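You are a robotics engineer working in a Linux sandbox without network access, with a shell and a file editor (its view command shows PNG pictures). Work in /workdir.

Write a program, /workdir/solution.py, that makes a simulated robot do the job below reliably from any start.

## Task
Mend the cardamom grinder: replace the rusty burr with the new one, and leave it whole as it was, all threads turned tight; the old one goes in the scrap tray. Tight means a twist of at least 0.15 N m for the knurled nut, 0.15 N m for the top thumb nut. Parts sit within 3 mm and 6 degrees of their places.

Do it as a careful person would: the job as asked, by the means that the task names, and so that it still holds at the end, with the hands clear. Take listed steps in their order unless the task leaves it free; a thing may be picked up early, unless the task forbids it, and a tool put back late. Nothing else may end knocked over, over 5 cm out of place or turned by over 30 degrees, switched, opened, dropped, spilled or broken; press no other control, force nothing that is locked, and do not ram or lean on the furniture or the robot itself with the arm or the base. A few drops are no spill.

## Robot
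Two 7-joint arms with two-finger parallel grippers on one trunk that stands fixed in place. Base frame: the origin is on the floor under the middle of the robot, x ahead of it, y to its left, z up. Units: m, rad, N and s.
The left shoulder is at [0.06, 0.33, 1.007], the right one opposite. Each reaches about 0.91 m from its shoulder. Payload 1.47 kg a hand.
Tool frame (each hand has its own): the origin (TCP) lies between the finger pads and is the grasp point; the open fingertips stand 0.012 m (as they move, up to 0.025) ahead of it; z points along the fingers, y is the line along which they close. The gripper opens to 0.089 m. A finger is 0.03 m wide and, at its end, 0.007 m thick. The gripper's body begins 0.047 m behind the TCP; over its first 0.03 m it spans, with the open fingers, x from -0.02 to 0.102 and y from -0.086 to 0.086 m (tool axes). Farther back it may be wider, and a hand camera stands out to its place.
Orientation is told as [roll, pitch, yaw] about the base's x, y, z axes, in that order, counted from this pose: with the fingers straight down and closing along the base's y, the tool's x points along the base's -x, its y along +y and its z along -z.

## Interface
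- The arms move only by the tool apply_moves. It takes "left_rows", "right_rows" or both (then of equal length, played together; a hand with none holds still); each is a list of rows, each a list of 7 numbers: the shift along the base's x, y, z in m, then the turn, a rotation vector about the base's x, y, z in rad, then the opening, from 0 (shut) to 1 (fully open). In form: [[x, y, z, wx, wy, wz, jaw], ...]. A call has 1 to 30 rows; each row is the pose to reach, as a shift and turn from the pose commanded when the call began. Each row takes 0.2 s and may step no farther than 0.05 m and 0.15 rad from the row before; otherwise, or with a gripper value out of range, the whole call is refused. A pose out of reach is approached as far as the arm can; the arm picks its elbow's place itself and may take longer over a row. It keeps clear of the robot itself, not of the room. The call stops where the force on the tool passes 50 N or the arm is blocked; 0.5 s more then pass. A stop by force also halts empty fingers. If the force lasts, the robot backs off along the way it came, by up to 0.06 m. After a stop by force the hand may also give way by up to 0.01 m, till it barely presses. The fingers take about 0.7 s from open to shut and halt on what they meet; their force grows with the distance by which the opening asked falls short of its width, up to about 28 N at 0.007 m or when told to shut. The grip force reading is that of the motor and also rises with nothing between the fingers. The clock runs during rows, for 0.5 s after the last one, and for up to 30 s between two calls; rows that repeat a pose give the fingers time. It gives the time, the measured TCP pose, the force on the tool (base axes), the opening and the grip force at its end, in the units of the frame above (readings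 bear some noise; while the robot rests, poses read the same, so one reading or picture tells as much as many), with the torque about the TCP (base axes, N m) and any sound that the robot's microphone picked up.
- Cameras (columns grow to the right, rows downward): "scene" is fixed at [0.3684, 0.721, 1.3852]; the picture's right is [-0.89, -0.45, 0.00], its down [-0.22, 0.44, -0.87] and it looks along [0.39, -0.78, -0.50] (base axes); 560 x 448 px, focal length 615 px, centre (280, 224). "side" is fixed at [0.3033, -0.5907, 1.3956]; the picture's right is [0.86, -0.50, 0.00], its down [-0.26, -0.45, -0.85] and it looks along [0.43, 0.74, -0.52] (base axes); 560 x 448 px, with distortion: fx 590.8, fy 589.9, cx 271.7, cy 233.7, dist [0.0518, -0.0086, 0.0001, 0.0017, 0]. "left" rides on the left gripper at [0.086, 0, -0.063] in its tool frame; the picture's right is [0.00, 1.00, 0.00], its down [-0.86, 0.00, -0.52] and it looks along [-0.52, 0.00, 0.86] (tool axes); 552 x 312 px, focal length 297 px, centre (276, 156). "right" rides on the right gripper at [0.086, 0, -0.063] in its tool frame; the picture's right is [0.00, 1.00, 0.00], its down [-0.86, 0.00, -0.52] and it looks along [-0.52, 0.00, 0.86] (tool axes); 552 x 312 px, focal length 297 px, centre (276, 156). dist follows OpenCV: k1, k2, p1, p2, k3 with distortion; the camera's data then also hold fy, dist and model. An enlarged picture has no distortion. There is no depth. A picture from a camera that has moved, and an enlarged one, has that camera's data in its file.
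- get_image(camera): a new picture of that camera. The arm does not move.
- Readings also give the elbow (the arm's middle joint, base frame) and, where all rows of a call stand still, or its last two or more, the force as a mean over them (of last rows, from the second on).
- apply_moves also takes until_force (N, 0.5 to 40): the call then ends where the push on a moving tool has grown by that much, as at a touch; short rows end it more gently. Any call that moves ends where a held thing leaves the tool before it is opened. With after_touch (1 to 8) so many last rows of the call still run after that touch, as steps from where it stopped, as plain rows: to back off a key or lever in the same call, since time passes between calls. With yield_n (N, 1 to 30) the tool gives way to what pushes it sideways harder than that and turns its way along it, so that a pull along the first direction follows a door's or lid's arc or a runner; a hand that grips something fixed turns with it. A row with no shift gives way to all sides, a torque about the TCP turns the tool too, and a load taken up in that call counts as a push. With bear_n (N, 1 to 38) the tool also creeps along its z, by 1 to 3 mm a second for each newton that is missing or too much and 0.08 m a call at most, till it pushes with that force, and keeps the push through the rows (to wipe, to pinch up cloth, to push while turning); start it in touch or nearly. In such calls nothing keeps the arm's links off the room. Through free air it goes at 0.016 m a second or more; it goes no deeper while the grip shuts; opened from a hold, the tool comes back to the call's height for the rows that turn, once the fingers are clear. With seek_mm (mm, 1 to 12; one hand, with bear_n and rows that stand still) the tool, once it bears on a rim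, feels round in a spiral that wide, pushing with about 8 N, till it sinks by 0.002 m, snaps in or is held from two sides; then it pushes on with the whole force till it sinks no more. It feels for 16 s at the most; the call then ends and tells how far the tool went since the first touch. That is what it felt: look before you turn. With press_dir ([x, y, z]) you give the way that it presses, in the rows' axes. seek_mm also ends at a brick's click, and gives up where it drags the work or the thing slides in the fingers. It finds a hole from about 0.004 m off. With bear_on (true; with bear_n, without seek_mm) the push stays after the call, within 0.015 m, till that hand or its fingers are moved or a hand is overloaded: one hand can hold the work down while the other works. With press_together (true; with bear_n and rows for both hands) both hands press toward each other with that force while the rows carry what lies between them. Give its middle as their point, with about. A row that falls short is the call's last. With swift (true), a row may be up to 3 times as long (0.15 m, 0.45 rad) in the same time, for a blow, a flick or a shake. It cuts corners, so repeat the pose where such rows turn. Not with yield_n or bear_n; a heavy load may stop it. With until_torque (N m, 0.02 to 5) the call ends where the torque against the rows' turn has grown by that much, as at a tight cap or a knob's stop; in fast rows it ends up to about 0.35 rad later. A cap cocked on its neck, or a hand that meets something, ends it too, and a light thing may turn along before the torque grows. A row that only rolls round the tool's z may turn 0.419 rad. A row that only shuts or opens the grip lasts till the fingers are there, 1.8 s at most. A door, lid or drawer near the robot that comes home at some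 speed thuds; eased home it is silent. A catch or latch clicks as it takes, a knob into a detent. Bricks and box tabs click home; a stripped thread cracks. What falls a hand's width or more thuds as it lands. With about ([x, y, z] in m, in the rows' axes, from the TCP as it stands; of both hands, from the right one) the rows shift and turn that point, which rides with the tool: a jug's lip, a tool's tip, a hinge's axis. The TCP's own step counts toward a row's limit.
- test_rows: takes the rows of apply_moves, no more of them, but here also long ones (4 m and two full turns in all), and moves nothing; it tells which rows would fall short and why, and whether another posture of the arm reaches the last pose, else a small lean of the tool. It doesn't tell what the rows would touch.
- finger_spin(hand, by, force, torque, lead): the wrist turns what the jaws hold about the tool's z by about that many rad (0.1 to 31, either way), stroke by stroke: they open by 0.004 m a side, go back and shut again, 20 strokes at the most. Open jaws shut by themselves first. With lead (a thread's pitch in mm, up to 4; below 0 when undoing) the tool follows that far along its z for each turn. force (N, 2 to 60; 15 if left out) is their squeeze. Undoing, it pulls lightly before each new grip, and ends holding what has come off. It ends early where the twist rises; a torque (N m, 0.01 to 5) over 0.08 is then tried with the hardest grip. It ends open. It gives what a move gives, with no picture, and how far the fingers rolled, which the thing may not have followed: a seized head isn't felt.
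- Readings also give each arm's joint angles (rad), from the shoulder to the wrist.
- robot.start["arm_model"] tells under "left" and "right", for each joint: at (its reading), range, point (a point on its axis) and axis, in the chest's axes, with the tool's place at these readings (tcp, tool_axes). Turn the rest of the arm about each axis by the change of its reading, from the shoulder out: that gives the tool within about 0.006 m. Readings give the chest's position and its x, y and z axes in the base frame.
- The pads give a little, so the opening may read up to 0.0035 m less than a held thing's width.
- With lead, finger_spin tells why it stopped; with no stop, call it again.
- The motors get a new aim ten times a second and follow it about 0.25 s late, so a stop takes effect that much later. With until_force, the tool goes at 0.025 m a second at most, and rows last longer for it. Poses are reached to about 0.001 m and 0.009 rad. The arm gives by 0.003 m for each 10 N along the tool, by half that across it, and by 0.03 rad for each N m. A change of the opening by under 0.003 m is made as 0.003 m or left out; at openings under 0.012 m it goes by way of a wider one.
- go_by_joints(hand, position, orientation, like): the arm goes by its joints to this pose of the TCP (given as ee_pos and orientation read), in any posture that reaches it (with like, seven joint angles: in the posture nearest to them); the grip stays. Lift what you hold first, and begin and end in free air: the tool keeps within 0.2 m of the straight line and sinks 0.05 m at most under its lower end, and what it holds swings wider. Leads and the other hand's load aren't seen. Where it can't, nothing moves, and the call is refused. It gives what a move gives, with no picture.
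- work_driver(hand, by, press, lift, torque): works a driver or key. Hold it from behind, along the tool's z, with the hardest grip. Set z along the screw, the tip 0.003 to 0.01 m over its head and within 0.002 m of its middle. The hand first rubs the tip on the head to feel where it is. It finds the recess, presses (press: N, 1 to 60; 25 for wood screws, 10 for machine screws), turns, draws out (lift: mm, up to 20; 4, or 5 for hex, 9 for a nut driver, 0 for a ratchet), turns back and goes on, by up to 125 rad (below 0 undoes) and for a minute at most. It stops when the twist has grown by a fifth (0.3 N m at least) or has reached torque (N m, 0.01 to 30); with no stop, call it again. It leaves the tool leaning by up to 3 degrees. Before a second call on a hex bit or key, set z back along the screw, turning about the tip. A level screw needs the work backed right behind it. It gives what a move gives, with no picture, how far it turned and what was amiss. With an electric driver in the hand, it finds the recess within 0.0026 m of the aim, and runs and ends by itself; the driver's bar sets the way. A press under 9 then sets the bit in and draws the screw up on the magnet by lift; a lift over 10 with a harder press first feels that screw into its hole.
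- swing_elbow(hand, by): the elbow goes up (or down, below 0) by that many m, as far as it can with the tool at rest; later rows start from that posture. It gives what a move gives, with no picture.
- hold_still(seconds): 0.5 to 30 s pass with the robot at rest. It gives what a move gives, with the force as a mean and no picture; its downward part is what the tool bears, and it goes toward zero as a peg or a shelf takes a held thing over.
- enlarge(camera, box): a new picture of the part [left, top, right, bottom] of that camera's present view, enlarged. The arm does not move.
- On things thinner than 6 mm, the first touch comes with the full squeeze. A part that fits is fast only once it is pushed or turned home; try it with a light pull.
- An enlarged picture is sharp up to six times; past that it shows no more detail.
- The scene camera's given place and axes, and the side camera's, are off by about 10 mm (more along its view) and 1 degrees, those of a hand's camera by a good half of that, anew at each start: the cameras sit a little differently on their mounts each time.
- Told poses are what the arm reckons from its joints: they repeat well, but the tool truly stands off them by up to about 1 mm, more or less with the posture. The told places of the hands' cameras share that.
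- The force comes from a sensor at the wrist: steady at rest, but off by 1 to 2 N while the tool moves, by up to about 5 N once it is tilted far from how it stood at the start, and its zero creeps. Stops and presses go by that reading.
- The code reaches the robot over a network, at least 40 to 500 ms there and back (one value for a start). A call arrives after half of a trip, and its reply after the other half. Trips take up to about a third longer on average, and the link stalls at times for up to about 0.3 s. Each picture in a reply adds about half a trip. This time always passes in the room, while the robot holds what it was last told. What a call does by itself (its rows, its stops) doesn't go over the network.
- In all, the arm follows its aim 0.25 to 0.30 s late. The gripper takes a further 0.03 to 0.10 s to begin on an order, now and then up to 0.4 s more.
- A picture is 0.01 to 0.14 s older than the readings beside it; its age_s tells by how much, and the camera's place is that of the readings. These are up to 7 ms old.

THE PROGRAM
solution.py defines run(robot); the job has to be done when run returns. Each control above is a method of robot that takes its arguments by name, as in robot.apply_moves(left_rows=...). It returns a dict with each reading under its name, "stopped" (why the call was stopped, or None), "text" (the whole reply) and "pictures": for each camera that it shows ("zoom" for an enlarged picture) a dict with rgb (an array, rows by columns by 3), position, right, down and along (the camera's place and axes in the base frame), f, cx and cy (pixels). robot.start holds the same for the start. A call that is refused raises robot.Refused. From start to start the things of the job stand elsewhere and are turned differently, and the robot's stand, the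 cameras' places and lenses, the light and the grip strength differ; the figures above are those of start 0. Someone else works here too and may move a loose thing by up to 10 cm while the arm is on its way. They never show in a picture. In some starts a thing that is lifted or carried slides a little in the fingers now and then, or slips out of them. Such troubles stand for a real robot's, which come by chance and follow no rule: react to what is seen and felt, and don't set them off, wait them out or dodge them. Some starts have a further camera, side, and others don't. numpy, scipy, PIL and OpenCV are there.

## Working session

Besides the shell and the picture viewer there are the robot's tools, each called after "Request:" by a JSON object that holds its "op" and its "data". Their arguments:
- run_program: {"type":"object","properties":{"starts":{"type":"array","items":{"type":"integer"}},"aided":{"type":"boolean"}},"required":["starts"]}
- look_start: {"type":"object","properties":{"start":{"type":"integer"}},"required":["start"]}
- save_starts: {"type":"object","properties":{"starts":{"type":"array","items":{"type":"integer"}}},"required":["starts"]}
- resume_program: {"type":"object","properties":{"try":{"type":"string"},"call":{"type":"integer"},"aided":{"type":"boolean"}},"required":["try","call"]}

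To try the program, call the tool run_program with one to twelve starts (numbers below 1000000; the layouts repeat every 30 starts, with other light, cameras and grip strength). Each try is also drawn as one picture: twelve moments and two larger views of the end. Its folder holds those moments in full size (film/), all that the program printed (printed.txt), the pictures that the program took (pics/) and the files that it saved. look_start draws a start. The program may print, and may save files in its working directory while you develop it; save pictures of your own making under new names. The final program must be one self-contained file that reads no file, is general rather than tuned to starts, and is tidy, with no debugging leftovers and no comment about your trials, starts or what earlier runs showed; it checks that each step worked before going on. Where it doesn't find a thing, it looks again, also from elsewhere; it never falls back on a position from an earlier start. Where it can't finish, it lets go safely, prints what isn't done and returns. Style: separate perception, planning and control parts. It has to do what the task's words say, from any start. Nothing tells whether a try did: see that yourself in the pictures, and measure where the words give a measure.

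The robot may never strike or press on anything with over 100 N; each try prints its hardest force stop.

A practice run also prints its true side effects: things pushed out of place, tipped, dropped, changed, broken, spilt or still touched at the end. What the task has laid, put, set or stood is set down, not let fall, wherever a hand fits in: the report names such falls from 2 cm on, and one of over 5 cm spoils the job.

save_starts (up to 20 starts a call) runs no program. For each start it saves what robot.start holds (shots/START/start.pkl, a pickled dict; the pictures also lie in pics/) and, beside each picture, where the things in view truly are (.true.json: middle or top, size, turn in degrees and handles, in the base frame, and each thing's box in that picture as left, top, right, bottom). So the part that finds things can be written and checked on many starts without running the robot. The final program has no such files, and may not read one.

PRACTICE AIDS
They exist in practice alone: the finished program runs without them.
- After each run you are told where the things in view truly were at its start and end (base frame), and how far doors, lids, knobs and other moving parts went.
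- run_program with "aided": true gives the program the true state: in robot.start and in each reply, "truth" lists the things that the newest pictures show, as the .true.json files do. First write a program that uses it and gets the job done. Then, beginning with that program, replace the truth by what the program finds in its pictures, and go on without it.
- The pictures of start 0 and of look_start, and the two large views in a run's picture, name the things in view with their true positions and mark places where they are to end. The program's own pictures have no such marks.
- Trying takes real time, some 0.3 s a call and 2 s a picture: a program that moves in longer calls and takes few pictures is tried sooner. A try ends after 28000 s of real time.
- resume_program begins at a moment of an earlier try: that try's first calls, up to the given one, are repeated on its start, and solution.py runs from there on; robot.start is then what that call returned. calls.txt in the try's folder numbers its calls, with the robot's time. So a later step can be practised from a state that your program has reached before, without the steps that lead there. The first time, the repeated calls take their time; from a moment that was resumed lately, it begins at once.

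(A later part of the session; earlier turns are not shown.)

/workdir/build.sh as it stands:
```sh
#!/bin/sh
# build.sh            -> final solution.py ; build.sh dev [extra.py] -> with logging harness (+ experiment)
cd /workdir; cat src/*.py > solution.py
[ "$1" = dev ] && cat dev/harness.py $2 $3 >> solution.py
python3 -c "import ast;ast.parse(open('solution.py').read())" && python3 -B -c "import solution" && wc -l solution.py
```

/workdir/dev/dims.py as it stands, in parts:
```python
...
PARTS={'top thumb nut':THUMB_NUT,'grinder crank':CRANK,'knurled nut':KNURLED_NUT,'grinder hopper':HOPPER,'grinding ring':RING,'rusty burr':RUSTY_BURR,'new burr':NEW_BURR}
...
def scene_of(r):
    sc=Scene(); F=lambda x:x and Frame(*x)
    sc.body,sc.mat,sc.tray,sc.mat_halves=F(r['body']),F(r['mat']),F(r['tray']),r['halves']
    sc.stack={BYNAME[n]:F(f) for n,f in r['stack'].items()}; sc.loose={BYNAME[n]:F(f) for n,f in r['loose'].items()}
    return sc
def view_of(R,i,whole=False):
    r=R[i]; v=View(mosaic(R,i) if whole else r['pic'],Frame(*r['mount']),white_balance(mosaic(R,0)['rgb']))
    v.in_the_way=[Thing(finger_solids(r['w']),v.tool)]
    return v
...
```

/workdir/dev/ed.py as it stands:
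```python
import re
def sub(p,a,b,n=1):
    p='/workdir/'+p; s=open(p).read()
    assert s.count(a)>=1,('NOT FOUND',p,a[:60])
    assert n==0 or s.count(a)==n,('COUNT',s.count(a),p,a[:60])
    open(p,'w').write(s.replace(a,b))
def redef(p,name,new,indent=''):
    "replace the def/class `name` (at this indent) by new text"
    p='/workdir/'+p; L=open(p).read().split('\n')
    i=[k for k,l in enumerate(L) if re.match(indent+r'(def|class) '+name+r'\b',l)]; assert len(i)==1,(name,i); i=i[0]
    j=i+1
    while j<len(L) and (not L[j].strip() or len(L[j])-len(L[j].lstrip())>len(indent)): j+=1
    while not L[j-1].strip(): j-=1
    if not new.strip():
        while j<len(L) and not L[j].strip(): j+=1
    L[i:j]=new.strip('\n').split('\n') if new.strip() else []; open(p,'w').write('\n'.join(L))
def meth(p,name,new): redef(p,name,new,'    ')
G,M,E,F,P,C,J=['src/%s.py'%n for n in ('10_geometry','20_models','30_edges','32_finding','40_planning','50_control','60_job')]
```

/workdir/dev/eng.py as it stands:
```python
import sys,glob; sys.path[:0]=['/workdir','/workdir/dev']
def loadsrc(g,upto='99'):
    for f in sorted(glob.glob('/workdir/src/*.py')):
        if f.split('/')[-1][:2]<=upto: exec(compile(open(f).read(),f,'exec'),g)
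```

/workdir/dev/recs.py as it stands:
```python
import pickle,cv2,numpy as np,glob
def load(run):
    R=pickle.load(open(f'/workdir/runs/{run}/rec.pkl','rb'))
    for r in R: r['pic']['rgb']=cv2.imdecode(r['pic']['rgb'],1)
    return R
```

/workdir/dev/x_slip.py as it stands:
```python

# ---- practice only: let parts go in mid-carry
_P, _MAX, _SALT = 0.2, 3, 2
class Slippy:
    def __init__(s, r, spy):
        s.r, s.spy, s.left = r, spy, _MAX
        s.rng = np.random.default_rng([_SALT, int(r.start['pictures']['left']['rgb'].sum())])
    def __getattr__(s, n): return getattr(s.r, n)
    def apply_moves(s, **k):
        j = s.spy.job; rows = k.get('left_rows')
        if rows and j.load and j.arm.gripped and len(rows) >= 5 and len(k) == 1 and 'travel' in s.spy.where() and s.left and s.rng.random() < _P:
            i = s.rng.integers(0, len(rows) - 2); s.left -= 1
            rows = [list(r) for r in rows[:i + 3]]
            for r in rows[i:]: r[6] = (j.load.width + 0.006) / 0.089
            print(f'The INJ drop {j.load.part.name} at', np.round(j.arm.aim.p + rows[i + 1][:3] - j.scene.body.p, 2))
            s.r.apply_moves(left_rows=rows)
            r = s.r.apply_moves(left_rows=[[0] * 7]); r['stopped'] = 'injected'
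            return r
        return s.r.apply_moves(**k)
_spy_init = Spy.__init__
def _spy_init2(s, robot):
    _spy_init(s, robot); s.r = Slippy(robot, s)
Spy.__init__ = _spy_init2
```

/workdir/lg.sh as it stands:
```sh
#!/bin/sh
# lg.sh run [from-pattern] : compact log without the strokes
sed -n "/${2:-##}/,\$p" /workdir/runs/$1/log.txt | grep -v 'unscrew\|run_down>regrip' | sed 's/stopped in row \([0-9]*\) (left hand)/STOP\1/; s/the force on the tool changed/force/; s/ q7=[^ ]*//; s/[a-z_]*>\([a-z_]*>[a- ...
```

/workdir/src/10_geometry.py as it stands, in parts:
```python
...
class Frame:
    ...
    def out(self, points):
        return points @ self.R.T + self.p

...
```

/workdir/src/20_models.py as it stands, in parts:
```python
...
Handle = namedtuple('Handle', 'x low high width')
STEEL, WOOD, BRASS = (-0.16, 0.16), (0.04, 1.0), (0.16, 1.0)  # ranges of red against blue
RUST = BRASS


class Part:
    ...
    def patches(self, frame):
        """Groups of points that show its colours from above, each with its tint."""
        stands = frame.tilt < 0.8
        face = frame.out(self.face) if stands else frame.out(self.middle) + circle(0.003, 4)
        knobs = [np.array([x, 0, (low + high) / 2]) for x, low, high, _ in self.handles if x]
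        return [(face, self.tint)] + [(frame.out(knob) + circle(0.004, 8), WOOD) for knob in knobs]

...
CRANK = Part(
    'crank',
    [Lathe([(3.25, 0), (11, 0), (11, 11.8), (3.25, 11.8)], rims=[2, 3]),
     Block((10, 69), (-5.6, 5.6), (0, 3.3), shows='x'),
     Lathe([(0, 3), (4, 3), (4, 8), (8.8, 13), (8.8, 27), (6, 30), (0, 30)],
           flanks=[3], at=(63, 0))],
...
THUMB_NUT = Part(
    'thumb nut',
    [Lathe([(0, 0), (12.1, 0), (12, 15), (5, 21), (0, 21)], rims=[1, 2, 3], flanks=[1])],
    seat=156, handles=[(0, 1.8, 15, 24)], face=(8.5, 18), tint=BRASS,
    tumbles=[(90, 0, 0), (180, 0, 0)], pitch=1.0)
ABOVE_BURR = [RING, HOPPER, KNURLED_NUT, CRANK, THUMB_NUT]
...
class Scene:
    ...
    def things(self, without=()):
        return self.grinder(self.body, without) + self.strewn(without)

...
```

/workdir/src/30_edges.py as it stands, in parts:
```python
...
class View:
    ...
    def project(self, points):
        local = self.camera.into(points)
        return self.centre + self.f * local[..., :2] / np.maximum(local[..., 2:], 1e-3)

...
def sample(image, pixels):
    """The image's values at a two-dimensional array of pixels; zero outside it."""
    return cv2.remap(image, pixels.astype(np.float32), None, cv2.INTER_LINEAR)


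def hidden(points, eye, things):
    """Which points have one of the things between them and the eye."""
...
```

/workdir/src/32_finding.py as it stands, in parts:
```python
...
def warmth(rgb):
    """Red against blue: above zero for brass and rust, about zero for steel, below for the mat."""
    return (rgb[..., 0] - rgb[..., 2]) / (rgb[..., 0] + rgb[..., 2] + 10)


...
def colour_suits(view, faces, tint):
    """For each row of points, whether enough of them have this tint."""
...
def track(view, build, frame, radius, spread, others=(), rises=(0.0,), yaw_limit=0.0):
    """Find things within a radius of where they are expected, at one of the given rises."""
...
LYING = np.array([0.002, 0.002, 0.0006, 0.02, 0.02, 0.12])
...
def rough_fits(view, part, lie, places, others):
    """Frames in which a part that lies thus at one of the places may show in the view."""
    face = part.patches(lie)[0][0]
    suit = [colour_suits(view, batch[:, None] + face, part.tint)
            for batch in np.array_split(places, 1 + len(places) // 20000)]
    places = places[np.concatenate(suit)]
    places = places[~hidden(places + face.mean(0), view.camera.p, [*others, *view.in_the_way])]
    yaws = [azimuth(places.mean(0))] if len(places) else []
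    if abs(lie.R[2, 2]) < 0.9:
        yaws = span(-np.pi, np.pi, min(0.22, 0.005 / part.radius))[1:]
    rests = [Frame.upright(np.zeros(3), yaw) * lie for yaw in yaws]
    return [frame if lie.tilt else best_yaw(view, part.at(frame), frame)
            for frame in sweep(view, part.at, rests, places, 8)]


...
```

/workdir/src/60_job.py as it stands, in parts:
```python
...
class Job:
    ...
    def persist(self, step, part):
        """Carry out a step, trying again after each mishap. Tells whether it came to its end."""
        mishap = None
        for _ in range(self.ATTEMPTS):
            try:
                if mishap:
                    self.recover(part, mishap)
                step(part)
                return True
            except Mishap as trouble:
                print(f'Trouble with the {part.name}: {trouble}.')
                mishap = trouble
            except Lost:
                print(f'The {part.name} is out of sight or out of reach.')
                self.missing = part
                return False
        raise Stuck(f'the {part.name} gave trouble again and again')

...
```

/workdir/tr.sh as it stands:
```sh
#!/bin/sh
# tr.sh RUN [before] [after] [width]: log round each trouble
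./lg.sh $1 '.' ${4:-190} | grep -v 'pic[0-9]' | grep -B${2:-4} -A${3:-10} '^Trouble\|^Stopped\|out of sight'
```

```bash
cd /workdir; for s in 133 137 139 140; do echo "=== $s"; ./lg.sh 033_start$s '.' 170 | grep 'INJ\|find_loose\|pick \|out of sight\|Stopped\|^##\|Trouble' | awk '/INJ/{p=1} p' | sed 's/np.float64//g; s/array//' | cut -c1-70 | tr '\n' ';' | cut -c1-1900; echo; done
```

```text
=== 133
The INJ drop thumb nut at [.05 .11 .06];Trouble with the thumb nut: the hand met something on its way.; pick (([ .586 -.108 .786]) (-.42) .66 .018000000000000002 True);Trouble with the thumb nut: it left the fingers.; find_loose sup=.82 n=39; pick (([.677 .199 .763]) (1.7) .0 .024 False); find_loose sup=.56 n=45; find_loose sup=.71 n=35; find_loose sup=.62 n=26; find_loose sup=.50 n=30; find_loose sup=.67 n=24; find_loose sup=.67 n=9;The thumb nut is out of sight or out of reach.;## remove crank call 103; pick (([ .586 -.108 .786]) (-.42) .66 .018000000000000002 True);## remove knurled nut call 116; pick (([ .586 -.108 .786]) (-.42) .66 .018000000000000002 True);## remove hopper call 146; pick (([ .586 -.108 .786]) (-.42) .66 .018000000000000002 True);## find thumb nut call 159; find_loose sup=.81 n=32; pick None;Stopped: the thumb nut cannot be got at.;

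=== 137
The INJ drop crank at [-. -.1 .12];Trouble with the crank: it left the fingers.; find_loose sup=.91 n=172; pick (([.687 .127 .765]) (-1.74) -.15 .022 False); find_loose sup=.37 n=134; find_loose sup=.10 n=51; find_loose sup=.35 n=52; find_loose sup=.55 n=11; find_loose sup=.48 n=101; find_loose sup=.40 n=122;The crank is out of sight or out of reach.;## remove knurled nut call 113; pick (([ .623 -.022 .785]) (-.38) .66 .018000000000000002 True);## remove hopper call 145; pick (([ .623 -.022 .785]) (-.38) .66 .018000000000000002 True);## find crank call 158; find_loose sup=.38 n=64; find_loose sup=.31 n=68; find_loose sup=.51 n=39; find_loose sup=.42 n=66; find_loose sup=.44 n=85;Stopped: the crank cannot be got at.;

=== 139
The INJ drop thumb nut at [-.01 .04 .19];Trouble with the thumb nut: it left the fingers.; find_loose sup=.68 n=19; find_loose sup=.64 n=11; find_loose sup=.46 n=13; find_loose sup=.50 n=8; find_loose sup=.86 n=14;The thumb nut is out of sight or out of reach.;## remove crank call 91; pick (([.682 .287 .785]) (-.35) .66 .018000000000000002 True);The INJ drop crank at [-.02 .09 .17];Trouble with the crank: it left the fingers.; find_loose sup=.88 n=154; pick (([.766 .362 .761]) (2.52) .0 .0176 False); find_loose sup=.79 n=126; pick (([.682 .287 .785]) (-.35) .66 .018000000000000002 True); find_loose sup=.71 n=125;## remove knurled nut call 119; pick (([.683 .288 .785]) (-.61) .66 .018000000000000002 True);## remove hopper call 148;Trouble with the hopper: the fingers met something.;Trouble with the hopper: the fingers met something.;Trouble with the hopper: the fingers met something.;Trouble with the hopper: the fingers met something.;Trouble with the hopper: the fingers met something.; pick (([.683 .288 .785]) (-.61) .66 .018000000000000002 True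);## find thumb nut call 201; find_loose sup=.84 n=49; pick (([.606 .209 .837]) (-.17) .85 .024 False); find_loose sup=.77 n=39; pick (([.607 .207 .833]) (.0) .85 .024 False); find_loose sup=.73 n=33; pick (([.607 .209 .837]) (-.18) .85 .024 False); find_loose sup=.77 n=39; pick (([.615 .207 .832]) (.03) -.15 .024 False); find_loose sup=.74 n=19; find_loose sup=.77 n=39; pick None;Stopped: the thumb nut cannot be got at.;

=== 140
The INJ drop rusty burr at [ .02 -.1 .14];Trouble with the rusty burr: it left the fingers.; find_loose sup=.93 n=54; pick None; find_loose sup=.94 n=54; pick None;The rusty burr is out of sight or out of reach.;## find rusty burr call 160; pick None; find_loose sup=.94 n=54; pick None;Stopped: the rusty burr cannot be got at.;
```

```bash
cd /workdir/dev; cat show.py; for s in 132 133 134 137 139 140; do echo "== $s"; grep -A60 'INJ' ../runs/033_start$s/log.txt | grep ' pic' | awk '{print $2,$3}' | sed 's/pic//; s/[a-z_]*>//g' | awk '$2!=p||$2!="overviews"||(++k%4==0){printf "%s:%s ", $1, substr($2,1,9)} $2!=p{k=0} {p=$2}' | cut -c1-330; echo; done
```

```text
"show.py out cols h RUN:i[o] ... : recorded pictures (o = overview mosaic from i)"
from dims import *
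ims=[]; RS={}
for a in sys.argv[4:]:
    run,i=a.split(':'); R=RS.get(run) or RS.setdefault(run,load(run)); whole=i.endswith('o'); i=int(i.rstrip('o'))
    v=view_of(R,i,whole); ims.append(overlay(v,None,k=1,tag=a[-10:]))
mont(ims,sys.argv[1],int(sys.argv[2]),int(sys.argv[3]))
== 132
30:sight_on_ 31:overviews (array([0.739,:0.274, 35:sight_loo (array([0.743,:0.029, 36:set_down 37:sight_loo 38:sight_on_ (array([0.743,:0.029, 39:sight_on_ 40:overviews (array([0.67:, 44:sight_loo 45:overviews 49:overviews None: 53:sight_on_ 58:sight_on_ 59:overviews 63:overviews 67:overviews 71:overviews 

== 133
(array([:0.586, 30:sight_on_ 31:overviews (array([0.677,:0.199, 35:sight_loo 36:overviews 40:overviews 44:overviews 48:overviews 

== 134
32:sight_on_ 33:overviews 37:overviews (array([:0.64 41:sight_loo 42:overviews None: 46:overviews 

== 137
32:sight_on_ 33:overviews (array([0.687,:0.127, 37:sight_loo 38:overviews 42:overviews 46:overviews 50:overviews 

== 139
29:sight_on_ 30:overviews 34:overviews 38:overviews 42:overviews 46:overviews 50:sight_on_ 51:sight_on_ 52:overviews (array([0.766,:0.362, 56:sight_loo (array([0.682,:0.287, 57:set_down 58:sight_loo 59:sight_on_ 

== 140
44:sight_on_ 45:overviews None: 49:overviews None: None: 53:overviews None: 
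```

```bash
cd /workdir/dev; python3 show.py /tmp/a.png 3 290 033_start132:44 033_start133:35 033_start137:37 033_start134:41 033_start140:45o 033_start139:30o; python3 - <<'EOF'
from dims import *
for run,i,n in (('132',44,'grinder crank'),('133',35,'top thumb nut'),('137',37,'grinder crank'),('134',41,'grinder crank'),('140',48,'rusty burr'),('139',33,'top thumb nut')):
    R=load('033_start'+run); r=R[i]; t=r['T'][n]; sc=scene_of(r); p=PARTS[n]; f=sc.loose.get(p)
    print(run,t['centre'],t['yaw'],t['tilt'],f and (f.out(np.array([.0305*(p is CRANK),0,p.height/2]))*1000,round(np.degrees(f.tilt))),r['tag'])
EOF
cd ..; ./tr.sh 033_start133 4 6 200 | head -12
```

```text
132 [0.699, 0.291, 0.747] -9.0 90 (array([699.05, 290.11, 745.62]), 91) remove>pick_up>sight_loose
133 [0.679, 0.182, 0.748] -137.0 139 (array([679.14, 182.11, 748.43]), 89) remove>pick_up>sight_loose
137 [0.718, 0.131, 0.747] -10.0 90 (array([718.15, 130.29, 746.56]), 89) remove>pick_up>sight_loose
134 [0.667, -0.021, 0.751] 52.0 90 (array([667.36, -24.63, 749.84]), 90) remove>pick_up>sight_loose
140 [0.687, -0.01, 0.748] -162.0 100 None recover>survey>overviews
139 [0.645, 0.182, 0.849] -178.0 88 None recover>survey>overviews
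 ~ load thumb nut [ .8 . 26.3] e=[ 2. .9 -. ] yaw=18.0/170.0 tilt=.0/0
The INJ drop thumb nut at [.05 .11 .06]
65 t=122.7 set_down>travel r5 p=[.7144 .1891 .7761] F=[-.1 .1 .0] Mz=.01 w=.0229 b nut[.699 .184 .747]y174t0 
66 t=123.7 set_down>travel r2 p=[.7141 .1892 .7957] F=[.0 -.3 -1.1] Mz=.02 w=.0229 b nut[.698 .184 .767]y174t0 
Trouble with the thumb nut: the hand met something on its way.
 pick (array([ .586 -.108 .786]) np.float64(-.42) .66 .018000000000000002 True)
 plan_parking Spot(foot=array([.7155 .1891 .7363]) yaw=np.float64(.3141592653589793))
67 t=126.9 set_down>travel r4 p=[.6948 .1826 .8316] F=[-.2 .0 .0] Mz=.0 w=.0 b nut[.678 .181 .748]y-137t139 STOP4: the held thing left the tool; cpu=1.8
Trouble with the thumb nut: it left the fingers.
68 t=128.1 recover>open r1 p=[.6947 .1828 .8315] F=[-.1 .0 -.3] Mz=.01 w=.0369 b nut[.679 .182 .748]y-137t139 
69 t=129.7 recover>rise r1 p=[.695 .1824 .8559] F=[.0 .1 -.2] Mz=.01 w=.0369 
70 t=132.6 sight_on_shaft>travel r7 p=[.6596 .0748 .9449] F=[-.1 .0 -.2] Mz=.0 w=.0369 
```

View /tmp/a.png

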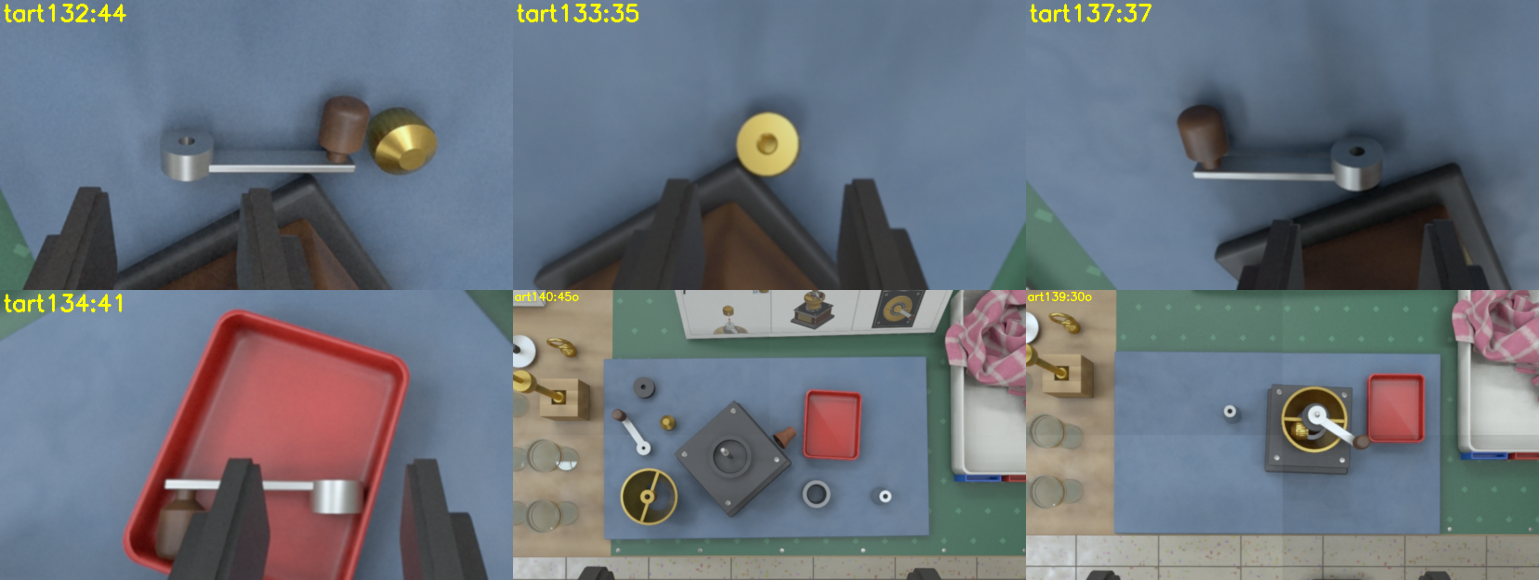

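```bash
cd /workdir/dev; python3 - <<'EOF'
from dims import *
for run,i,p in (('132',44,CRANK),('137',37,CRANK),('134',41,CRANK),('133',35,THUMB_NUT)):
    R=load('033_start'+run); r=R[i]; sc=scene_of(r); v=view_of(R,i)
    f=track(v,p.at,sc.loose[p],.008,LYING,sc.things([p]))
    print(run,round(f.support,2),f.count,[(warmth(sample(v.rgb,v.project(q[None])))[0].round(2),hidden(q,v.camera.p,v.in_the_way).sum()) for q,_ in p.patches(f.frame)])
R=load('033_start139')
for i,r in enumerate(R):
    if i>66 and (r['tag'].endswith('loose') or i%4==0): t=r['T']['top thumb nut']; print(i,r['tag'][-12:],t['centre'],t['yaw'],t['tilt'],end='; ')
EOF
cd ..; ./lg.sh 033_start139 'find thumb' 150 | grep -v '^[0-9]* t=\|body\|^ track sup=.[89]. n=[0-9][0-9][0-9]' | sed 's/np.float64//g; s/array//' | cut -c1-75 | head -40 | tr '\n' ';'
```

```text
132 0.73 125 [(array([-0.21, -0.2 , -0.18, -0.03], dtype=float32), np.int64(0)), (array([0.19, 0.11, 0.14, 0.23, 0.27, 0.25, 0.16, 0.18], dtype=float32), np.int64(0))]
137 0.83 132 [(array([-0.24, -0.08, -0.25, -0.23], dtype=float32), np.int64(0)), (array([0.1 , 0.11, 0.15, 0.23, 0.29, 0.2 , 0.21, 0.17], dtype=float32), np.int64(0))]
134 0.77 95 [(array([-0.04, -0.04, -0.03, -0.03], dtype=float32), np.int64(0)), (array([ 0.15,  0.13,  0.12,  0.11, -0.02, -0.03,  0.08,  0.16], dtype=float32), np.int64(4))]
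133 0.52 48 [(array([0.48, 0.61, 0.57, 0.47], dtype=float32), np.int64(0))]
68 ght_on_shaft [0.645, 0.181, 0.849] -176.0 86; 72 ght_on_shaft [0.645, 0.181, 0.849] -175.0 87; 74 >sight_loose [0.62, 0.206, 0.816] -109.0 139; 76 ey>overviews [0.62, 0.206, 0.816] -109.0 139; 79 >sight_loose [0.62, 0.206, 0.816] -109.0 139; 80 >sight_loose [0.62, 0.206, 0.816] -109.0 139; 81 >sight_loose [0.62, 0.206, 0.816] -109.0 139; 82 >sight_loose [0.62, 0.206, 0.816] -109.0 139; 84 ey>overviews [0.62, 0.206, 0.816] -109.0 139; ## find thumb nut call 201; ~ hopper e=[-.9 .7 -2.6] yaw=-2.1/178.0 tilt=.1/0 ;203 pic75 find>remove>pick_up>survey>overviews;204 pic76 find>remove>pick_up>survey>overviews;205 pic77 find>remove>pick_up>survey>overviews;206 pic78 find>remove>pick_up>survey>overviews; track sup=.79 n=589; track sup=1.00 n=59; track sup=.97 n=93; find_loose sup=.84 n=49; pick (([.606 .209 .837]) (-.17) .85 .024 False); ~ thumb nut e=[-4.2 1. -2. ] yaw=-9.6/-109.0 tilt=179.7/139 ;208 pic79 find>remove>pick_up>sight_loose; track sup=.70 n=33; find_loose sup=.77 n=39; pick (([.607 .207 .833]) (.0) .85 .024 False); ~ thumb nut e=[-5.3 .9 -.5] yaw=-89.7/-109.0 tilt=90.1/139 ;210 pic80 find>remove>pick_up>sight_loose; track sup=.67 n=39; find_loose sup=.73 n=33; pick (([.607 .209 .837]) (-.18) .85 .024 False); ~ thumb nut e=[-3.5 .8 -2. ] yaw=-10.6/-109.0 tilt=180.0/139 ;212 pic81 find>remove>pick_up>sight_loose; track sup=.70 n=33; find_loose sup=.77 n=39; pick (([.615 .207 .832]) (.03) -.15 .024 False); ~ thumb nut e=[ .9 1.2 -.2] yaw=91.8/-109.0 tilt=89.5/139 ;214 pic82 find>remove>pick_up>sight_loose; track sup=.40 n=58; find_loose sup=.74 n=19;216 pic83 find>remove>pick_up>survey>overviews;217 pic84 find>remove>pick_up>survey>overviews;218 pic85 find>remove>pick_up>survey>overviews;219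 pic86 find>remove>pick_up>survey>overviews; track sup=.79 n=589; track sup=1.00 n=59; track sup=.94 n=93; find_loose sup=.77 n=39; pick None;Stopped: the thumb nut cannot be got at.;
```

```bash
cd /workdir; cat > /tmp/e1.py <<'EOF'
import sys; sys.path.insert(0,'/workdir/dev')
from ed import *
sub(M,"""STEEL, WOOD, BRASS = (-0.16, 0.16), (0.04, 1.0), (0.16, 1.0)  # ranges of red against blue
RUST = BRASS
""","""
# Tints are ranges of red against blue. Steel may mirror the blue mat.
STEEL, WOOD, BRASS, RUST = (-1.0, 0.16), (0.04, 1.0), (0.16, 1.0), (0.16, 1.0)
""")
sub(M,"tumbles=[(90, 0, 0), (180, 0, 0)], pitch=1.0)","tumbles=[(90, 0, 0), (139.4, 0, 0), (180, 0, 0)], pitch=1.0)")
sub(F,"""    suit = [colour_suits(view, batch[:, None] + face, part.tint)
""","""    unlike_mat = np.maximum(part.tint, -0.16)
    suit = [colour_suits(view, batch[:, None] + face, unlike_mat)
""")
sub(J,"                self.missing = part\n","                self.missing, self.scene.decoys = part, []\n")
EOF
python3 /tmp/e1.py; ./build.sh; cd dev; time python3 t_drop.py 033_start132 033_start133 033_start137 033_start139 2>&1 | cut -c6-90
```

```text
2207 solution.py
132 40o crank sup 0.76 n 121 ev 2.9 e [ 0. -1. -1.] tilt 91/90 5.6s
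132 44 crank sup 0.80 n 124 ev 3.3 e [ 1.  1. -2.] tilt 89/90 3.4s
132 45o crank sup 0.79 n 122 ev 3.2 e [ 0. -0. -2.] tilt 91/90 59.3s
132 49o crank sup 0.42 n 45 ev -0.5 e [  -5. -302.   -1.] tilt 90/90 47.2s
132 59o hopper sup 0.26 n 154 ev -3.0 e [ 759. -201. 1171.] tilt 88/180 3.0s
132 63o hopper sup 0.26 n 94 ev -2.4 e [ 770. -188. 2164.] tilt 88/180 4.5s
132 67o hopper sup 0.45 n 47 ev -0.4 e [ 760. -193. 3417.] tilt 69/180 3.3s
132 71o hopper sup 0.35 n 113 ev -1.6 e [ 758. -186. 4347.] tilt 86/180 3.0s
132 75o hopper sup 0.14 n 194 ev -5.0 e [ 731. -258. 5493.] tilt 0/180 0.7s
133 31o thumb nut sup 0.92 n 50 ev 3.0 e [ 0. -1. -1.] tilt 139/139 1.1s
133 35 thumb nut sup 1.00 n 44 ev 3.3 e [-1.  0. -1.] tilt 140/139 0.7s
133 36o thumb nut sup 0.93 n 55 ev 3.2 e [ 0. -0. -1.] tilt 139/139 4.6s
133 40o thumb nut sup 1.00 n 58 ev 3.8 e [ 0. -1. -1.] tilt 139/139 7.3s
133 44o thumb nut sup 0.57 n 56 ev 0.5 e [ 139. -513.  -12.] tilt 91/139 5.3s
133 48o thumb nut sup 0.90 n 40 ev 2.5 e [ 1.  0. -1.] tilt 140/139 6.8s
137 33o crank sup 0.91 n 172 ev 5.3 e [ 0. -1. -1.] tilt 89/90 1.9s
137 37 crank sup 0.82 n 131 ev 3.7 e [-0. -0. -1.] tilt 89/90 4.8s
137 38o crank sup 0.89 n 172 ev 5.1 e [ 0. -1. -1.] tilt 89/90 66.2s
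137 42o crank sup 0.76 n 124 ev 2.9 e [-0. -1. -1.] tilt 90/90 38.8s
137 46o crank sup 0.77 n 147 ev 3.3 e [ 0. -1. -1.] tilt 90/90 76.0s
137 50o crank sup 0.66 n 160 ev 2.0 e [-194.   69.  -11.] tilt 85/90 34.5s
139 30o thumb nut sup 0.71 n 14 ev 0.8 e [ 11.   4. -34.] tilt 139/88 0.9s
139 34o thumb nut sup 0.75 n 16 ev 1.0 e [-10. -20. -34.] tilt 140/88 1.7s
139 38o thumb nut sup 0.54 n 13 ev 0.1 e [ 28. -42. -34.] tilt 90/88 1.5s
139 42o thumb nut sup 0.00 n 0 ev -inf e [ 20. -16. -35.] tilt 0/88 0.5s
139 46o thumb nut sup 0.70 n 10 ev 0.6 e [ -6.   2. -33.] tilt 90/88 1.0s
139 52o crank sup 0.87 n 153 ev 4.6 e [ 1. -1. -2.] tilt 88/90 6.1s
139 56 crank sup 0.78 n 126 ev 3.1 e [-0.  0. -2.] tilt 91/90 4.3s
real	4m12.168s
user	6m46.935s
sys	0m4.626s
```

```bash
cd /workdir; ./build.sh dev dev/x_slip.py; cat > sum.sh <<'EOF'
#!/bin/sh
# sum.sh NNN : troubles of each try
for r in /workdir/runs/$1_*; do echo "${r#*start}: $(grep -h '^Trouble\|^Stopped\|^The ' $r/log.txt | grep -v 'tight' | sed 's/^The //; s/Trouble with the//; s/INJ drop/DROP/; s/  */ /g; s/out of sight or out of reach/LOST/; s/0\././g; s/: it left the fingers/ slip/' | tr '\n' ' ')"; done
EOF
chmod +x sum.sh
```

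```text
2329 solution.py
```

Request:
{"op": "run_program", "data": {"starts": [132,133,137,139,144,145,146,147,148,149,150,151], "aided": true}}

```text
start 132: the program ran to its end; ended at 776 s after 419 calls; force stops 0; side effects: none; picture: runs/034_start132/film.png
truly, at the start (base frame, m): cardamom grinder body middle [0.692, 0.173, 0.82], turned -62.0 degrees; new burr middle [0.746, 0.028, 0.752], turned 100.0 degrees; grinding ring middle [0.692, 0.173, 0.816], turned -62.0 degrees; grinder hopper middle [0.692, 0.173, 0.842], turned -62.0 degrees; grinder crank middle [0.69, 0.143, 0.896], turned -92.0 degrees; knurled nut middle [0.692, 0.173, 0.876], turned -62.0 degrees; top thumb nut middle [0.692, 0.173, 0.903], turned -62.0 degrees; rusty burr middle [0.692, 0.173, 0.82], turned -62.0 degrees; scrap top [0.707, -0.074, 0.741], turned 23.0 degrees
truly, at the end (base frame, m): cardamom grinder body middle [0.693, 0.174, 0.82], turned -63.0 degrees; new burr middle [0.694, 0.174, 0.82], turned 30.0 degrees; grinding ring middle [0.694, 0.174, 0.816], turned -59.0 degrees; grinder hopper middle [0.694, 0.174, 0.842], turned -63.0 degrees; grinder crank middle [0.691, 0.144, 0.896], turned -95.0 degrees; knurled nut middle [0.693, 0.174, 0.876], turned -166.0 degrees; top thumb nut middle [0.693, 0.174, 0.903], turned 85.0 degrees; rusty burr middle [0.709, -0.073, 0.756], turned -85.0 degrees; scrap top [0.708, -0.074, 0.741], turned 23.0 degrees; clean tag middle [0.61, -0.408, 0.767], turned 0.0 degrees; dry tag middle [0.61, -0.368, 0.767], turned 0.0 degrees; tag block middle [0.61, -0.388, 0.735], turned -90.0 degrees
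The thumb nut is tight: 0.23 N m.
The grinder is mended.
t =775.7

start 133: the program ran to its end; ended at 789 s after 441 calls; force stops 0; side effects: none; picture: runs/034_start133/film.png
truly, at the start (base frame, m): cardamom grinder body middle [0.66, 0.075, 0.82], turned -49.0 degrees; new burr middle [0.588, -0.11, 0.752], turned -88.0 degrees; grinding ring middle [0.66, 0.075, 0.816], turned -49.0 degrees; grinder hopper middle [0.66, 0.075, 0.842], turned -49.0 degrees; grinder crank middle [0.666, 0.045, 0.896], turned -79.0 degrees; knurled nut middle [0.66, 0.075, 0.876], turned -49.0 degrees; top thumb nut middle [0.66, 0.075, 0.903], turned -49.0 degrees; rusty burr middle [0.66, 0.075, 0.82], turned -49.0 degrees; scrap top [0.668, -0.105, 0.741], turned -173.0 degrees
truly, at the end (base frame, m): cardamom grinder body middle [0.661, 0.074, 0.82], turned -49.0 degrees; new burr middle [0.661, 0.074, 0.82], turned -90.0 degrees; grinding ring middle [0.661, 0.074, 0.816], turned -170.0 degrees; grinder hopper middle [0.661, 0.074, 0.842], turned -50.0 degrees; grinder crank middle [0.665, 0.044, 0.896], turned -82.0 degrees; knurled nut middle [0.661, 0.074, 0.876], turned 164.0 degrees; top thumb nut middle [0.661, 0.074, 0.903], turned 130.0 degrees; rusty burr middle [0.669, -0.105, 0.756], turned -59.0 degrees; scrap top [0.669, -0.105, 0.741], turned -174.0 degrees; dry tag middle [0.56, -0.468, 0.767], turned 0.0 degrees; clean tag middle [0.56, -0.508, 0.767], turned 0.0 degrees
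The thumb nut is tight: 0.26 N m.
The grinder is mended.
t =788.5

start 137: the program ran to its end; ended at 567 s after 335 calls; force stops 0; side effects: none; picture: runs/034_start137/film.png
truly, at the start (base frame, m): cardamom grinder body middle [0.692, 0.242, 0.82], turned -74.0 degrees; new burr middle [0.628, -0.023, 0.752], turned 64.0 degrees; grinding ring middle [0.692, 0.242, 0.816], turned -74.0 degrees; grinder hopper middle [0.692, 0.242, 0.842], turned -74.0 degrees; grinder crank middle [0.685, 0.212, 0.896], turned -104.0 degrees; knurled nut middle [0.692, 0.242, 0.876], turned -74.0 degrees; top thumb nut middle [0.692, 0.242, 0.903], turned -74.0 degrees; rusty burr middle [0.692, 0.242, 0.82], turned -74.0 degrees; scrap top [0.748, -0.022, 0.741], turned -92.0 degrees; small tea glass middle [0.61, 0.505, 0.764], turned -90.0 degrees; small tea glass middle [0.61, 0.59, 0.764], turned -90.0 degrees
truly, at the end (base frame, m): cardamom grinder body middle [0.692, 0.242, 0.82], turned -74.0 degrees; new burr middle [0.693, 0.242, 0.82], turned 59.0 degrees; grinding ring middle [0.693, 0.242, 0.816], turned -74.0 degrees; grinder hopper middle [0.693, 0.241, 0.842], turned -74.0 degrees; grinder crank middle [0.705, 0.096, 0.752], turned -53.0 degrees; knurled nut middle [0.722, 0.295, 0.81], turned 122.0 degrees; top thumb nut middle [0.706, 0.389, 0.747], turned 104.0 degrees; rusty burr middle [0.748, -0.021, 0.756], turned 156.0 degrees; scrap top [0.748, -0.022, 0.741], turned -92.0 degrees; clean tag middle [0.61, -0.358, 0.767], turned 0.0 degrees; dry tag middle [0.61, -0.318, 0.767], turned 0.0 degrees; tag block middle [0.61, -0.338, 0.735], turned -90.0 degrees
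Stopped: the knurled nut gave trouble again and again.
Not done: fit the knurled nut, fit the crank, fit the thumb nut.
t =567.1

start 139: the program ran to its end; ended at 322 s after 179 calls; force stops 0; side effects: none; picture: runs/034_start139/film.png
truly, at the start (base frame, m): cardamom grinder body middle [0.657, 0.162, 0.82], turned -92.0 degrees; new burr middle [0.686, 0.286, 0.752], turned -72.0 degrees; grinding ring middle [0.657, 0.162, 0.816], turned -92.0 degrees; grinder hopper middle [0.657, 0.162, 0.842], turned -92.0 degrees; grinder crank middle [0.641, 0.137, 0.896], turned -122.0 degrees; knurled nut middle [0.657, 0.162, 0.876], turned -92.0 degrees; top thumb nut middle [0.657, 0.162, 0.903], turned -92.0 degrees; rusty burr middle [0.657, 0.162, 0.82], turned -92.0 degrees; scrap top [0.695, 0.021, 0.741], turned -90.0 degrees; blue work board middle [0.64, 0.211, 0.731], turned -90.0 degrees; dry tag middle [0.56, -0.268, 0.767], turned 0.0 degrees
truly, at the end (base frame, m): cardamom grinder body middle [0.658, 0.162, 0.82], turned -92.0 degrees; new burr middle [0.686, 0.286, 0.752], turned -72.0 degrees; grinding ring middle [0.658, 0.162, 0.816], turned -92.0 degrees; grinder hopper middle [0.579, 0.03, 0.766], turned -36.0 degrees; grinder crank middle [0.63, 0.304, 0.747], turned 72.0 degrees; knurled nut middle [0.705, 0.359, 0.742], turned 151.0 degrees; top thumb nut middle [0.051, 0.163, 0.057], turned -137.0 degrees; rusty burr middle [0.658, 0.162, 0.82], turned -92.0 degrees; scrap top [0.695, 0.021, 0.741], turned -90.0 degrees; clean tag middle [0.56, -0.308, 0.767], turned 0.0 degrees; dry tag middle [0.56, -0.268, 0.767], turned 0.0 degrees; tag block middle [0.56, -0.288, 0.735], turned -90.0 degrees
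Stopped: the thumb nut cannot be got at.
Not done: scrap the rusty burr, fit the new burr, fit the grinding ring, fit the hopper, fit the knurled nut, t =322.0

start 144: the program ran to its end; ended at 315 s after 176 calls; force stops 0; side effects: none; picture: runs/034_start144/film.png
truly, at the start (base frame, m): cardamom grinder body middle [0.626, 0.118, 0.82], turned -67.0 degrees; new burr middle [0.612, -0.025, 0.752], turned 31.0 degrees; grinding ring middle [0.626, 0.118, 0.816], turned -67.0 degrees; grinder hopper middle [0.626, 0.118, 0.842], turned -67.0 degrees; grinder crank middle [0.623, 0.088, 0.896], turned -97.0 degrees; knurled nut middle [0.626, 0.118, 0.876], turned -67.0 degrees; top thumb nut middle [0.626, 0.118, 0.903], turned -67.0 degrees; rusty burr middle [0.626, 0.118, 0.82], turned -67.0 degrees; scrap top [0.711, -0.072, 0.741], turned -87.0 degrees; dry tag middle [0.56, -0.368, 0.767], turned 0.0 degrees; clean tag middle [0.56, -0.408, 0.767], turned 0.0 degrees; tag block middle [0.56, -0.388, 0.735], turned -90.0 degrees; scrap tray middle [0.711, -0.072, 0.748], turned -87.0 degrees
truly, at the end (base frame, m): cardamom grinder body middle [0.626, 0.118, 0.82], turned -67.0 degrees; new burr middle [0.612, -0.025, 0.752], turned 31.0 degrees; grinding ring middle [0.626, 0.118, 0.816], turned -67.0 degrees; grinder hopper middle [0.626, 0.119, 0.842], turned -70.0 degrees; grinder crank middle [0.68, 0.273, 0.752], turned 0.0 degrees; knurled nut middle [0.632, 0.133, 0.843], turned -33.0 degrees; top thumb nut middle [0.713, 0.217, 0.747], turned 108.0 degrees; rusty burr middle [0.626, 0.118, 0.82], turned -67.0 degrees; scrap top [0.711, -0.072, 0.741], turned -87.0 degrees; clean tag middle [0.56,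 -0.408, 0.767], turned 0.0 degrees; dry tag middle [0.56, -0.368, 0.767], turned 0.0 degrees; tag block middle [0.56, -0.388, 0.735], turned -90.0 degrees
Stopped: the hopper gave trouble again and again.
Not done: scrap the rusty burr, fit the new burr, fit the grinding ring, fit the hopper, fit the knurled nut, t =314.8

start 145: the program ran to its end; ended at 909 s after 476 calls; force stops 0; side effects: none; picture: runs/034_start145/film.png
truly, at the start (base frame, m): cardamom grinder body middle [0.634, 0.065, 0.82], turned -70.0 degrees; new burr middle [0.561, -0.129, 0.752], turned -140.0 degrees; grinding ring middle [0.634, 0.065, 0.816], turned -70.0 degrees; grinder hopper middle [0.634, 0.065, 0.842], turned -70.0 degrees; grinder crank middle [0.628, 0.035, 0.896], turned -100.0 degrees; knurled nut middle [0.634, 0.065, 0.876], turned -70.0 degrees; top thumb nut middle [0.634, 0.065, 0.903], turned -70.0 degrees; rusty burr middle [0.634, 0.065, 0.82], turned -70.0 degrees; scrap top [0.652, -0.127, 0.741], turned -90.0 degrees
truly, at the end (base frame, m): cardamom grinder body middle [0.634, 0.065, 0.82], turned -70.0 degrees; new burr middle [0.634, 0.065, 0.82], turned -137.0 degrees; grinding ring middle [0.634, 0.065, 0.816], turned -70.0 degrees; grinder hopper middle [0.634, 0.064, 0.842], turned -70.0 degrees; grinder crank middle [0.63, 0.035, 0.896], turned -99.0 degrees; knurled nut middle [0.634, 0.065, 0.876], turned 71.0 degrees; top thumb nut middle [0.634, 0.065, 0.903], turned 160.0 degrees; rusty burr middle [0.653, -0.128, 0.756], turned -81.0 degrees; scrap top [0.652, -0.129, 0.741], turned -90.0 degrees; clean tag middle [0.56, -0.458, 0.767], turned 0.0 degrees; dry tag middle [0.56, -0.418, 0.767],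 turned 0.0 degrees
The thumb nut is tight: 0.25 N m.
The grinder is mended.
t =908.8

start 146: the program ran to its end; ended at 356 s after 174 calls; force stops 0; side effects: none; picture: runs/034_start146/film.png
truly, at the start (base frame, m): cardamom grinder body middle [0.614, 0.129, 0.82], turned -108.0 degrees; new burr middle [0.563, 0.011, 0.752], turned 84.0 degrees; grinding ring middle [0.614, 0.129, 0.816], turned -108.0 degrees; grinder hopper middle [0.614, 0.129, 0.842], turned -108.0 degrees; grinder crank middle [0.592, 0.109, 0.896], turned -138.0 degrees; knurled nut middle [0.614, 0.129, 0.876], turned -108.0 degrees; top thumb nut middle [0.614, 0.129, 0.903], turned -108.0 degrees; rusty burr middle [0.614, 0.129, 0.82], turned -108.0 degrees; scrap top [0.66, -0.032, 0.741], turned -90.0 degrees
truly, at the end (base frame, m): cardamom grinder body middle [0.615, 0.129, 0.82], turned -108.0 degrees; new burr middle [0.564, 0.011, 0.752], turned 84.0 degrees; grinding ring middle [0.615, 0.129, 0.816], turned -107.0 degrees; grinder hopper middle [0.603, 0.15, 0.847], turned -99.0 degrees; grinder crank middle [0.738, 0.233, 0.752], turned 18.0 degrees; knurled nut middle [0.726, 0.074, 0.742], turned 95.0 degrees; top thumb nut middle [0.659, 0.261, 0.747], turned 89.0 degrees; rusty burr middle [0.615, 0.129, 0.82], turned -108.0 degrees; scrap top [0.66, -0.031, 0.741], turned -90.0 degrees; clean tag middle [0.56, -0.408, 0.767], turned 0.0 degrees; dry tag middle [0.56, -0.368, 0.767], turned 0.0 degrees; tag block middle [0.56, -0.388, 0.735], turned -90.0 degrees
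Stopped: the hopper cannot be got at.
Not done: scrap the rusty burr, fit the new burr, fit the grinding ring, fit the hopper, fit the knurled nut, t =356.2

start 147: the program ran to its end; ended at 454 s after 238 calls; force stops 0; side effects: none; picture: runs/034_start147/film.png
truly, at the start (base frame, m): cardamom grinder body middle [0.617, 0.099, 0.82], turned -90.0 degrees; new burr middle [0.755, 0.089, 0.752], turned 164.0 degrees; grinding ring middle [0.617, 0.099, 0.816], turned -90.0 degrees; grinder hopper middle [0.617, 0.099, 0.842], turned -90.0 degrees; grinder crank middle [0.602, 0.072, 0.896], turned -120.0 degrees; knurled nut middle [0.617, 0.099, 0.876], turned -90.0 degrees; top thumb nut middle [0.617, 0.099, 0.903], turned -90.0 degrees; rusty burr middle [0.617, 0.099, 0.82], turned -90.0 degrees; scrap top [0.693, -0.083, 0.741], turned -93.0 degrees; small tea glass middle [0.56, 0.455, 0.764], turned -90.0 degrees; blue work board middle [0.647, 0.109, 0.731], turned -93.0 degrees
truly, at the end (base frame, m): cardamom grinder body middle [0.617, 0.099, 0.82], turned -90.0 degrees; new burr middle [0.755, 0.089, 0.752], turned 164.0 degrees; grinding ring middle [0.617, 0.099, 0.816], turned -90.0 degrees; grinder hopper middle [0.609, 0.085, 0.875], turned -86.0 degrees; grinder crank middle [0.642, 0.235, 0.752], turned 1.0 degrees; knurled nut middle [0.719, 0.117, 0.742], turned -151.0 degrees; top thumb nut middle [0.717, 0.199, 0.747], turned 96.0 degrees; rusty burr middle [0.617, 0.099, 0.82], turned -90.0 degrees; scrap top [0.693, -0.083, 0.741], turned -93.0 degrees; clean tag middle [0.56, -0.408, 0.767], turned 0.0 degrees; dry tag middle [0.56, -0.368, 0.767], turned 0.0 degrees; tag block middle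 [0.56, -0.388, 0.735], turned -90.0 degrees
Stopped: the hopper cannot be got at.
Not done: scrap the rusty burr, fit the new burr, fit the grinding ring, fit the hopper, fit the knurled nut, t =453.5

start 148: the program ran to its end; ended at 216 s after 160 calls; force stops 0; side effects: none; picture: runs/034_start148/film.png
truly, at the start (base frame, m): cardamom grinder body middle [0.619, 0.122, 0.82], turned -105.0 degrees; new burr middle [0.718, 0.0, 0.752], turned -16.0 degrees; grinding ring middle [0.619, 0.122, 0.816], turned -105.0 degrees; grinder hopper middle [0.619, 0.122, 0.842], turned -105.0 degrees; grinder crank middle [0.598, 0.101, 0.896], turned -135.0 degrees; knurled nut middle [0.619, 0.122, 0.876], turned -105.0 degrees; top thumb nut middle [0.619, 0.122, 0.903], turned -105.0 degrees; rusty burr middle [0.619, 0.122, 0.82], turned -105.0 degrees; scrap top [0.705, -0.085, 0.741], turned -90.0 degrees; dry tag middle [0.56, -0.368, 0.767], turned 0.0 degrees
truly, at the end (base frame, m): cardamom grinder body middle [0.619, 0.122, 0.82], turned -105.0 degrees; new burr middle [0.718, 0.0, 0.752], turned -16.0 degrees; grinding ring middle [0.619, 0.122, 0.816], turned -105.0 degrees; grinder hopper middle [0.619, 0.122, 0.842], turned -105.0 degrees; grinder crank middle [0.69, 0.245, 0.752], turned -18.0 degrees; knurled nut middle [0.619, 0.122, 0.876], turned -105.0 degrees; top thumb nut middle [0.617, 0.152, 0.871], turned -176.0 degrees; rusty burr middle [0.619, 0.122, 0.82], turned -105.0 degrees; scrap top [0.705, -0.085, 0.741], turned -90.0 degrees; clean tag middle [0.56, -0.408, 0.767], turned 0.0 degrees; dry tag middle [0.56, -0.368, 0.767], turned 0.0 degrees; tag block middle [0.56, -0.388, 0.735],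 turned -90.0 degrees
Stopped: the knurled nut gave trouble again and again.
Not done: scrap the rusty burr, fit the new burr, fit the grinding ring, fit the hopper, fit the knurled nut, t =215.6

start 149: the program ran to its end; ended at 794 s after 424 calls; force stops 0; side effects: none; picture: runs/034_start149/film.png
truly, at the start (base frame, m): cardamom grinder body middle [0.681, 0.168, 0.82], turned -117.0 degrees; new burr middle [0.632, -0.005, 0.752], turned -91.0 degrees; grinding ring middle [0.681, 0.168, 0.816], turned -117.0 degrees; grinder hopper middle [0.681, 0.168, 0.842], turned -117.0 degrees; grinder crank middle [0.655, 0.151, 0.896], turned -147.0 degrees; knurled nut middle [0.681, 0.168, 0.876], turned -117.0 degrees; top thumb nut middle [0.681, 0.168, 0.903], turned -117.0 degrees; rusty burr middle [0.681, 0.168, 0.82], turned -117.0 degrees; scrap top [0.713, -0.046, 0.741], turned -171.0 degrees
truly, at the end (base frame, m): cardamom grinder body middle [0.68, 0.168, 0.82], turned -117.0 degrees; new burr middle [0.68, 0.168, 0.82], turned -82.0 degrees; grinding ring middle [0.68, 0.168, 0.816], turned -121.0 degrees; grinder hopper middle [0.68, 0.168, 0.842], turned -118.0 degrees; grinder crank middle [0.655, 0.151, 0.896], turned -146.0 degrees; knurled nut middle [0.68, 0.168, 0.876], turned 172.0 degrees; top thumb nut middle [0.68, 0.168, 0.903], turned 11.0 degrees; rusty burr middle [0.713, -0.044, 0.756], turned -148.0 degrees; scrap top [0.713, -0.046, 0.741], turned -171.0 degrees; clean tag middle [0.61, -0.408, 0.767], turned 0.0 degrees; dry tag middle [0.61, -0.368, 0.767], turned 0.0 degrees
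The thumb nut is tight: 0.21 N m.
The grinder is mended.
t =794.4

start 150: the program ran to its end; ended at 652 s after 319 calls; force stops 0; side effects: none; picture: runs/034_start150/film.png
truly, at the start (base frame, m): cardamom grinder body middle [0.728, 0.136, 0.82], turned -128.0 degrees; new burr middle [0.618, -0.098, 0.752], turned 57.0 degrees; grinding ring middle [0.728, 0.136, 0.816], turned -128.0 degrees; grinder hopper middle [0.728, 0.136, 0.842], turned -128.0 degrees; grinder crank middle [0.7, 0.125, 0.896], turned -158.0 degrees; knurled nut middle [0.728, 0.136, 0.876], turned -128.0 degrees; top thumb nut middle [0.728, 0.136, 0.903], turned -128.0 degrees; rusty burr middle [0.728, 0.136, 0.82], turned -128.0 degrees; scrap top [0.726, -0.079, 0.741], turned -114.0 degrees
truly, at the end (base frame, m): cardamom grinder body middle [0.726, 0.136, 0.82], turned -128.0 degrees; new burr middle [0.727, 0.137, 0.82], turned 52.0 degrees; grinding ring middle [0.727, 0.136, 0.816], turned -121.0 degrees; grinder hopper middle [0.771, 0.223, 0.772], turned -174.0 degrees; grinder crank middle [0.674, 0.286, 0.752], turned 51.0 degrees; knurled nut middle [0.622, -0.015, 0.742], turned 122.0 degrees; top thumb nut middle [0.622, 0.224, 0.747], turned 157.0 degrees; rusty burr middle [0.726, -0.077, 0.756], turned -148.0 degrees; scrap top [0.726, -0.079, 0.741], turned -114.0 degrees; clean tag middle [0.61, -0.458, 0.767], turned 0.0 degrees; dry tag middle [0.61, -0.418, 0.767], turned 0.0 degrees; tag block middle [0.61, -0.438, 0.735], turned -90.0 degrees
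Stopped: the hopper cannot be got at.
Not done: fit the hopper, fit the knurled nut, fit the crank, fit the thumb nut.
t =651.4

start 151: the program ran to its end; ended at 369 s after 174 calls; force stops 0; side effects: none; picture: runs/034_start151/film.png
truly, at the start (base frame, m): cardamom grinder body middle [0.663, 0.095, 0.82], turned -60.0 degrees; new burr middle [0.791, 0.07, 0.752], turned 70.0 degrees; grinding ring middle [0.663, 0.095, 0.816], turned -60.0 degrees; grinder hopper middle [0.663, 0.095, 0.842], turned -60.0 degrees; grinder crank middle [0.663, 0.065, 0.896], turned -90.0 degrees; knurled nut middle [0.663, 0.095, 0.876], turned -60.0 degrees; top thumb nut middle [0.663, 0.095, 0.903], turned -60.0 degrees; rusty burr middle [0.663, 0.095, 0.82], turned -60.0 degrees; scrap top [0.711, -0.111, 0.741], turned -100.0 degrees
truly, at the end (base frame, m): cardamom grinder body middle [0.663, 0.095, 0.82], turned -60.0 degrees; new burr middle [0.791, 0.07, 0.752], turned 70.0 degrees; grinding ring middle [0.663, 0.095, 0.816], turned -60.0 degrees; grinder hopper middle [0.641, 0.24, 0.766], turned -1.0 degrees; grinder crank middle [0.736, -0.098, 0.746], turned 85.0 degrees; knurled nut middle [0.71, 0.271, 0.742], turned 158.0 degrees; top thumb nut middle [0.731, 0.211, 0.747], turned 120.0 degrees; rusty burr middle [0.663, 0.095, 0.82], turned -60.0 degrees; scrap top [0.711, -0.116, 0.741], turned -101.0 degrees; dry tag middle [0.61, -0.418, 0.767], turned 0.0 degrees; clean tag middle [0.61, -0.458, 0.767], turned 0.0 degrees
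Stopped: the crank cannot be got at.
Not done: scrap the rusty burr, fit the new burr, fit the grinding ring, fit the hopper, fit the knurled nut, t =368.5
```

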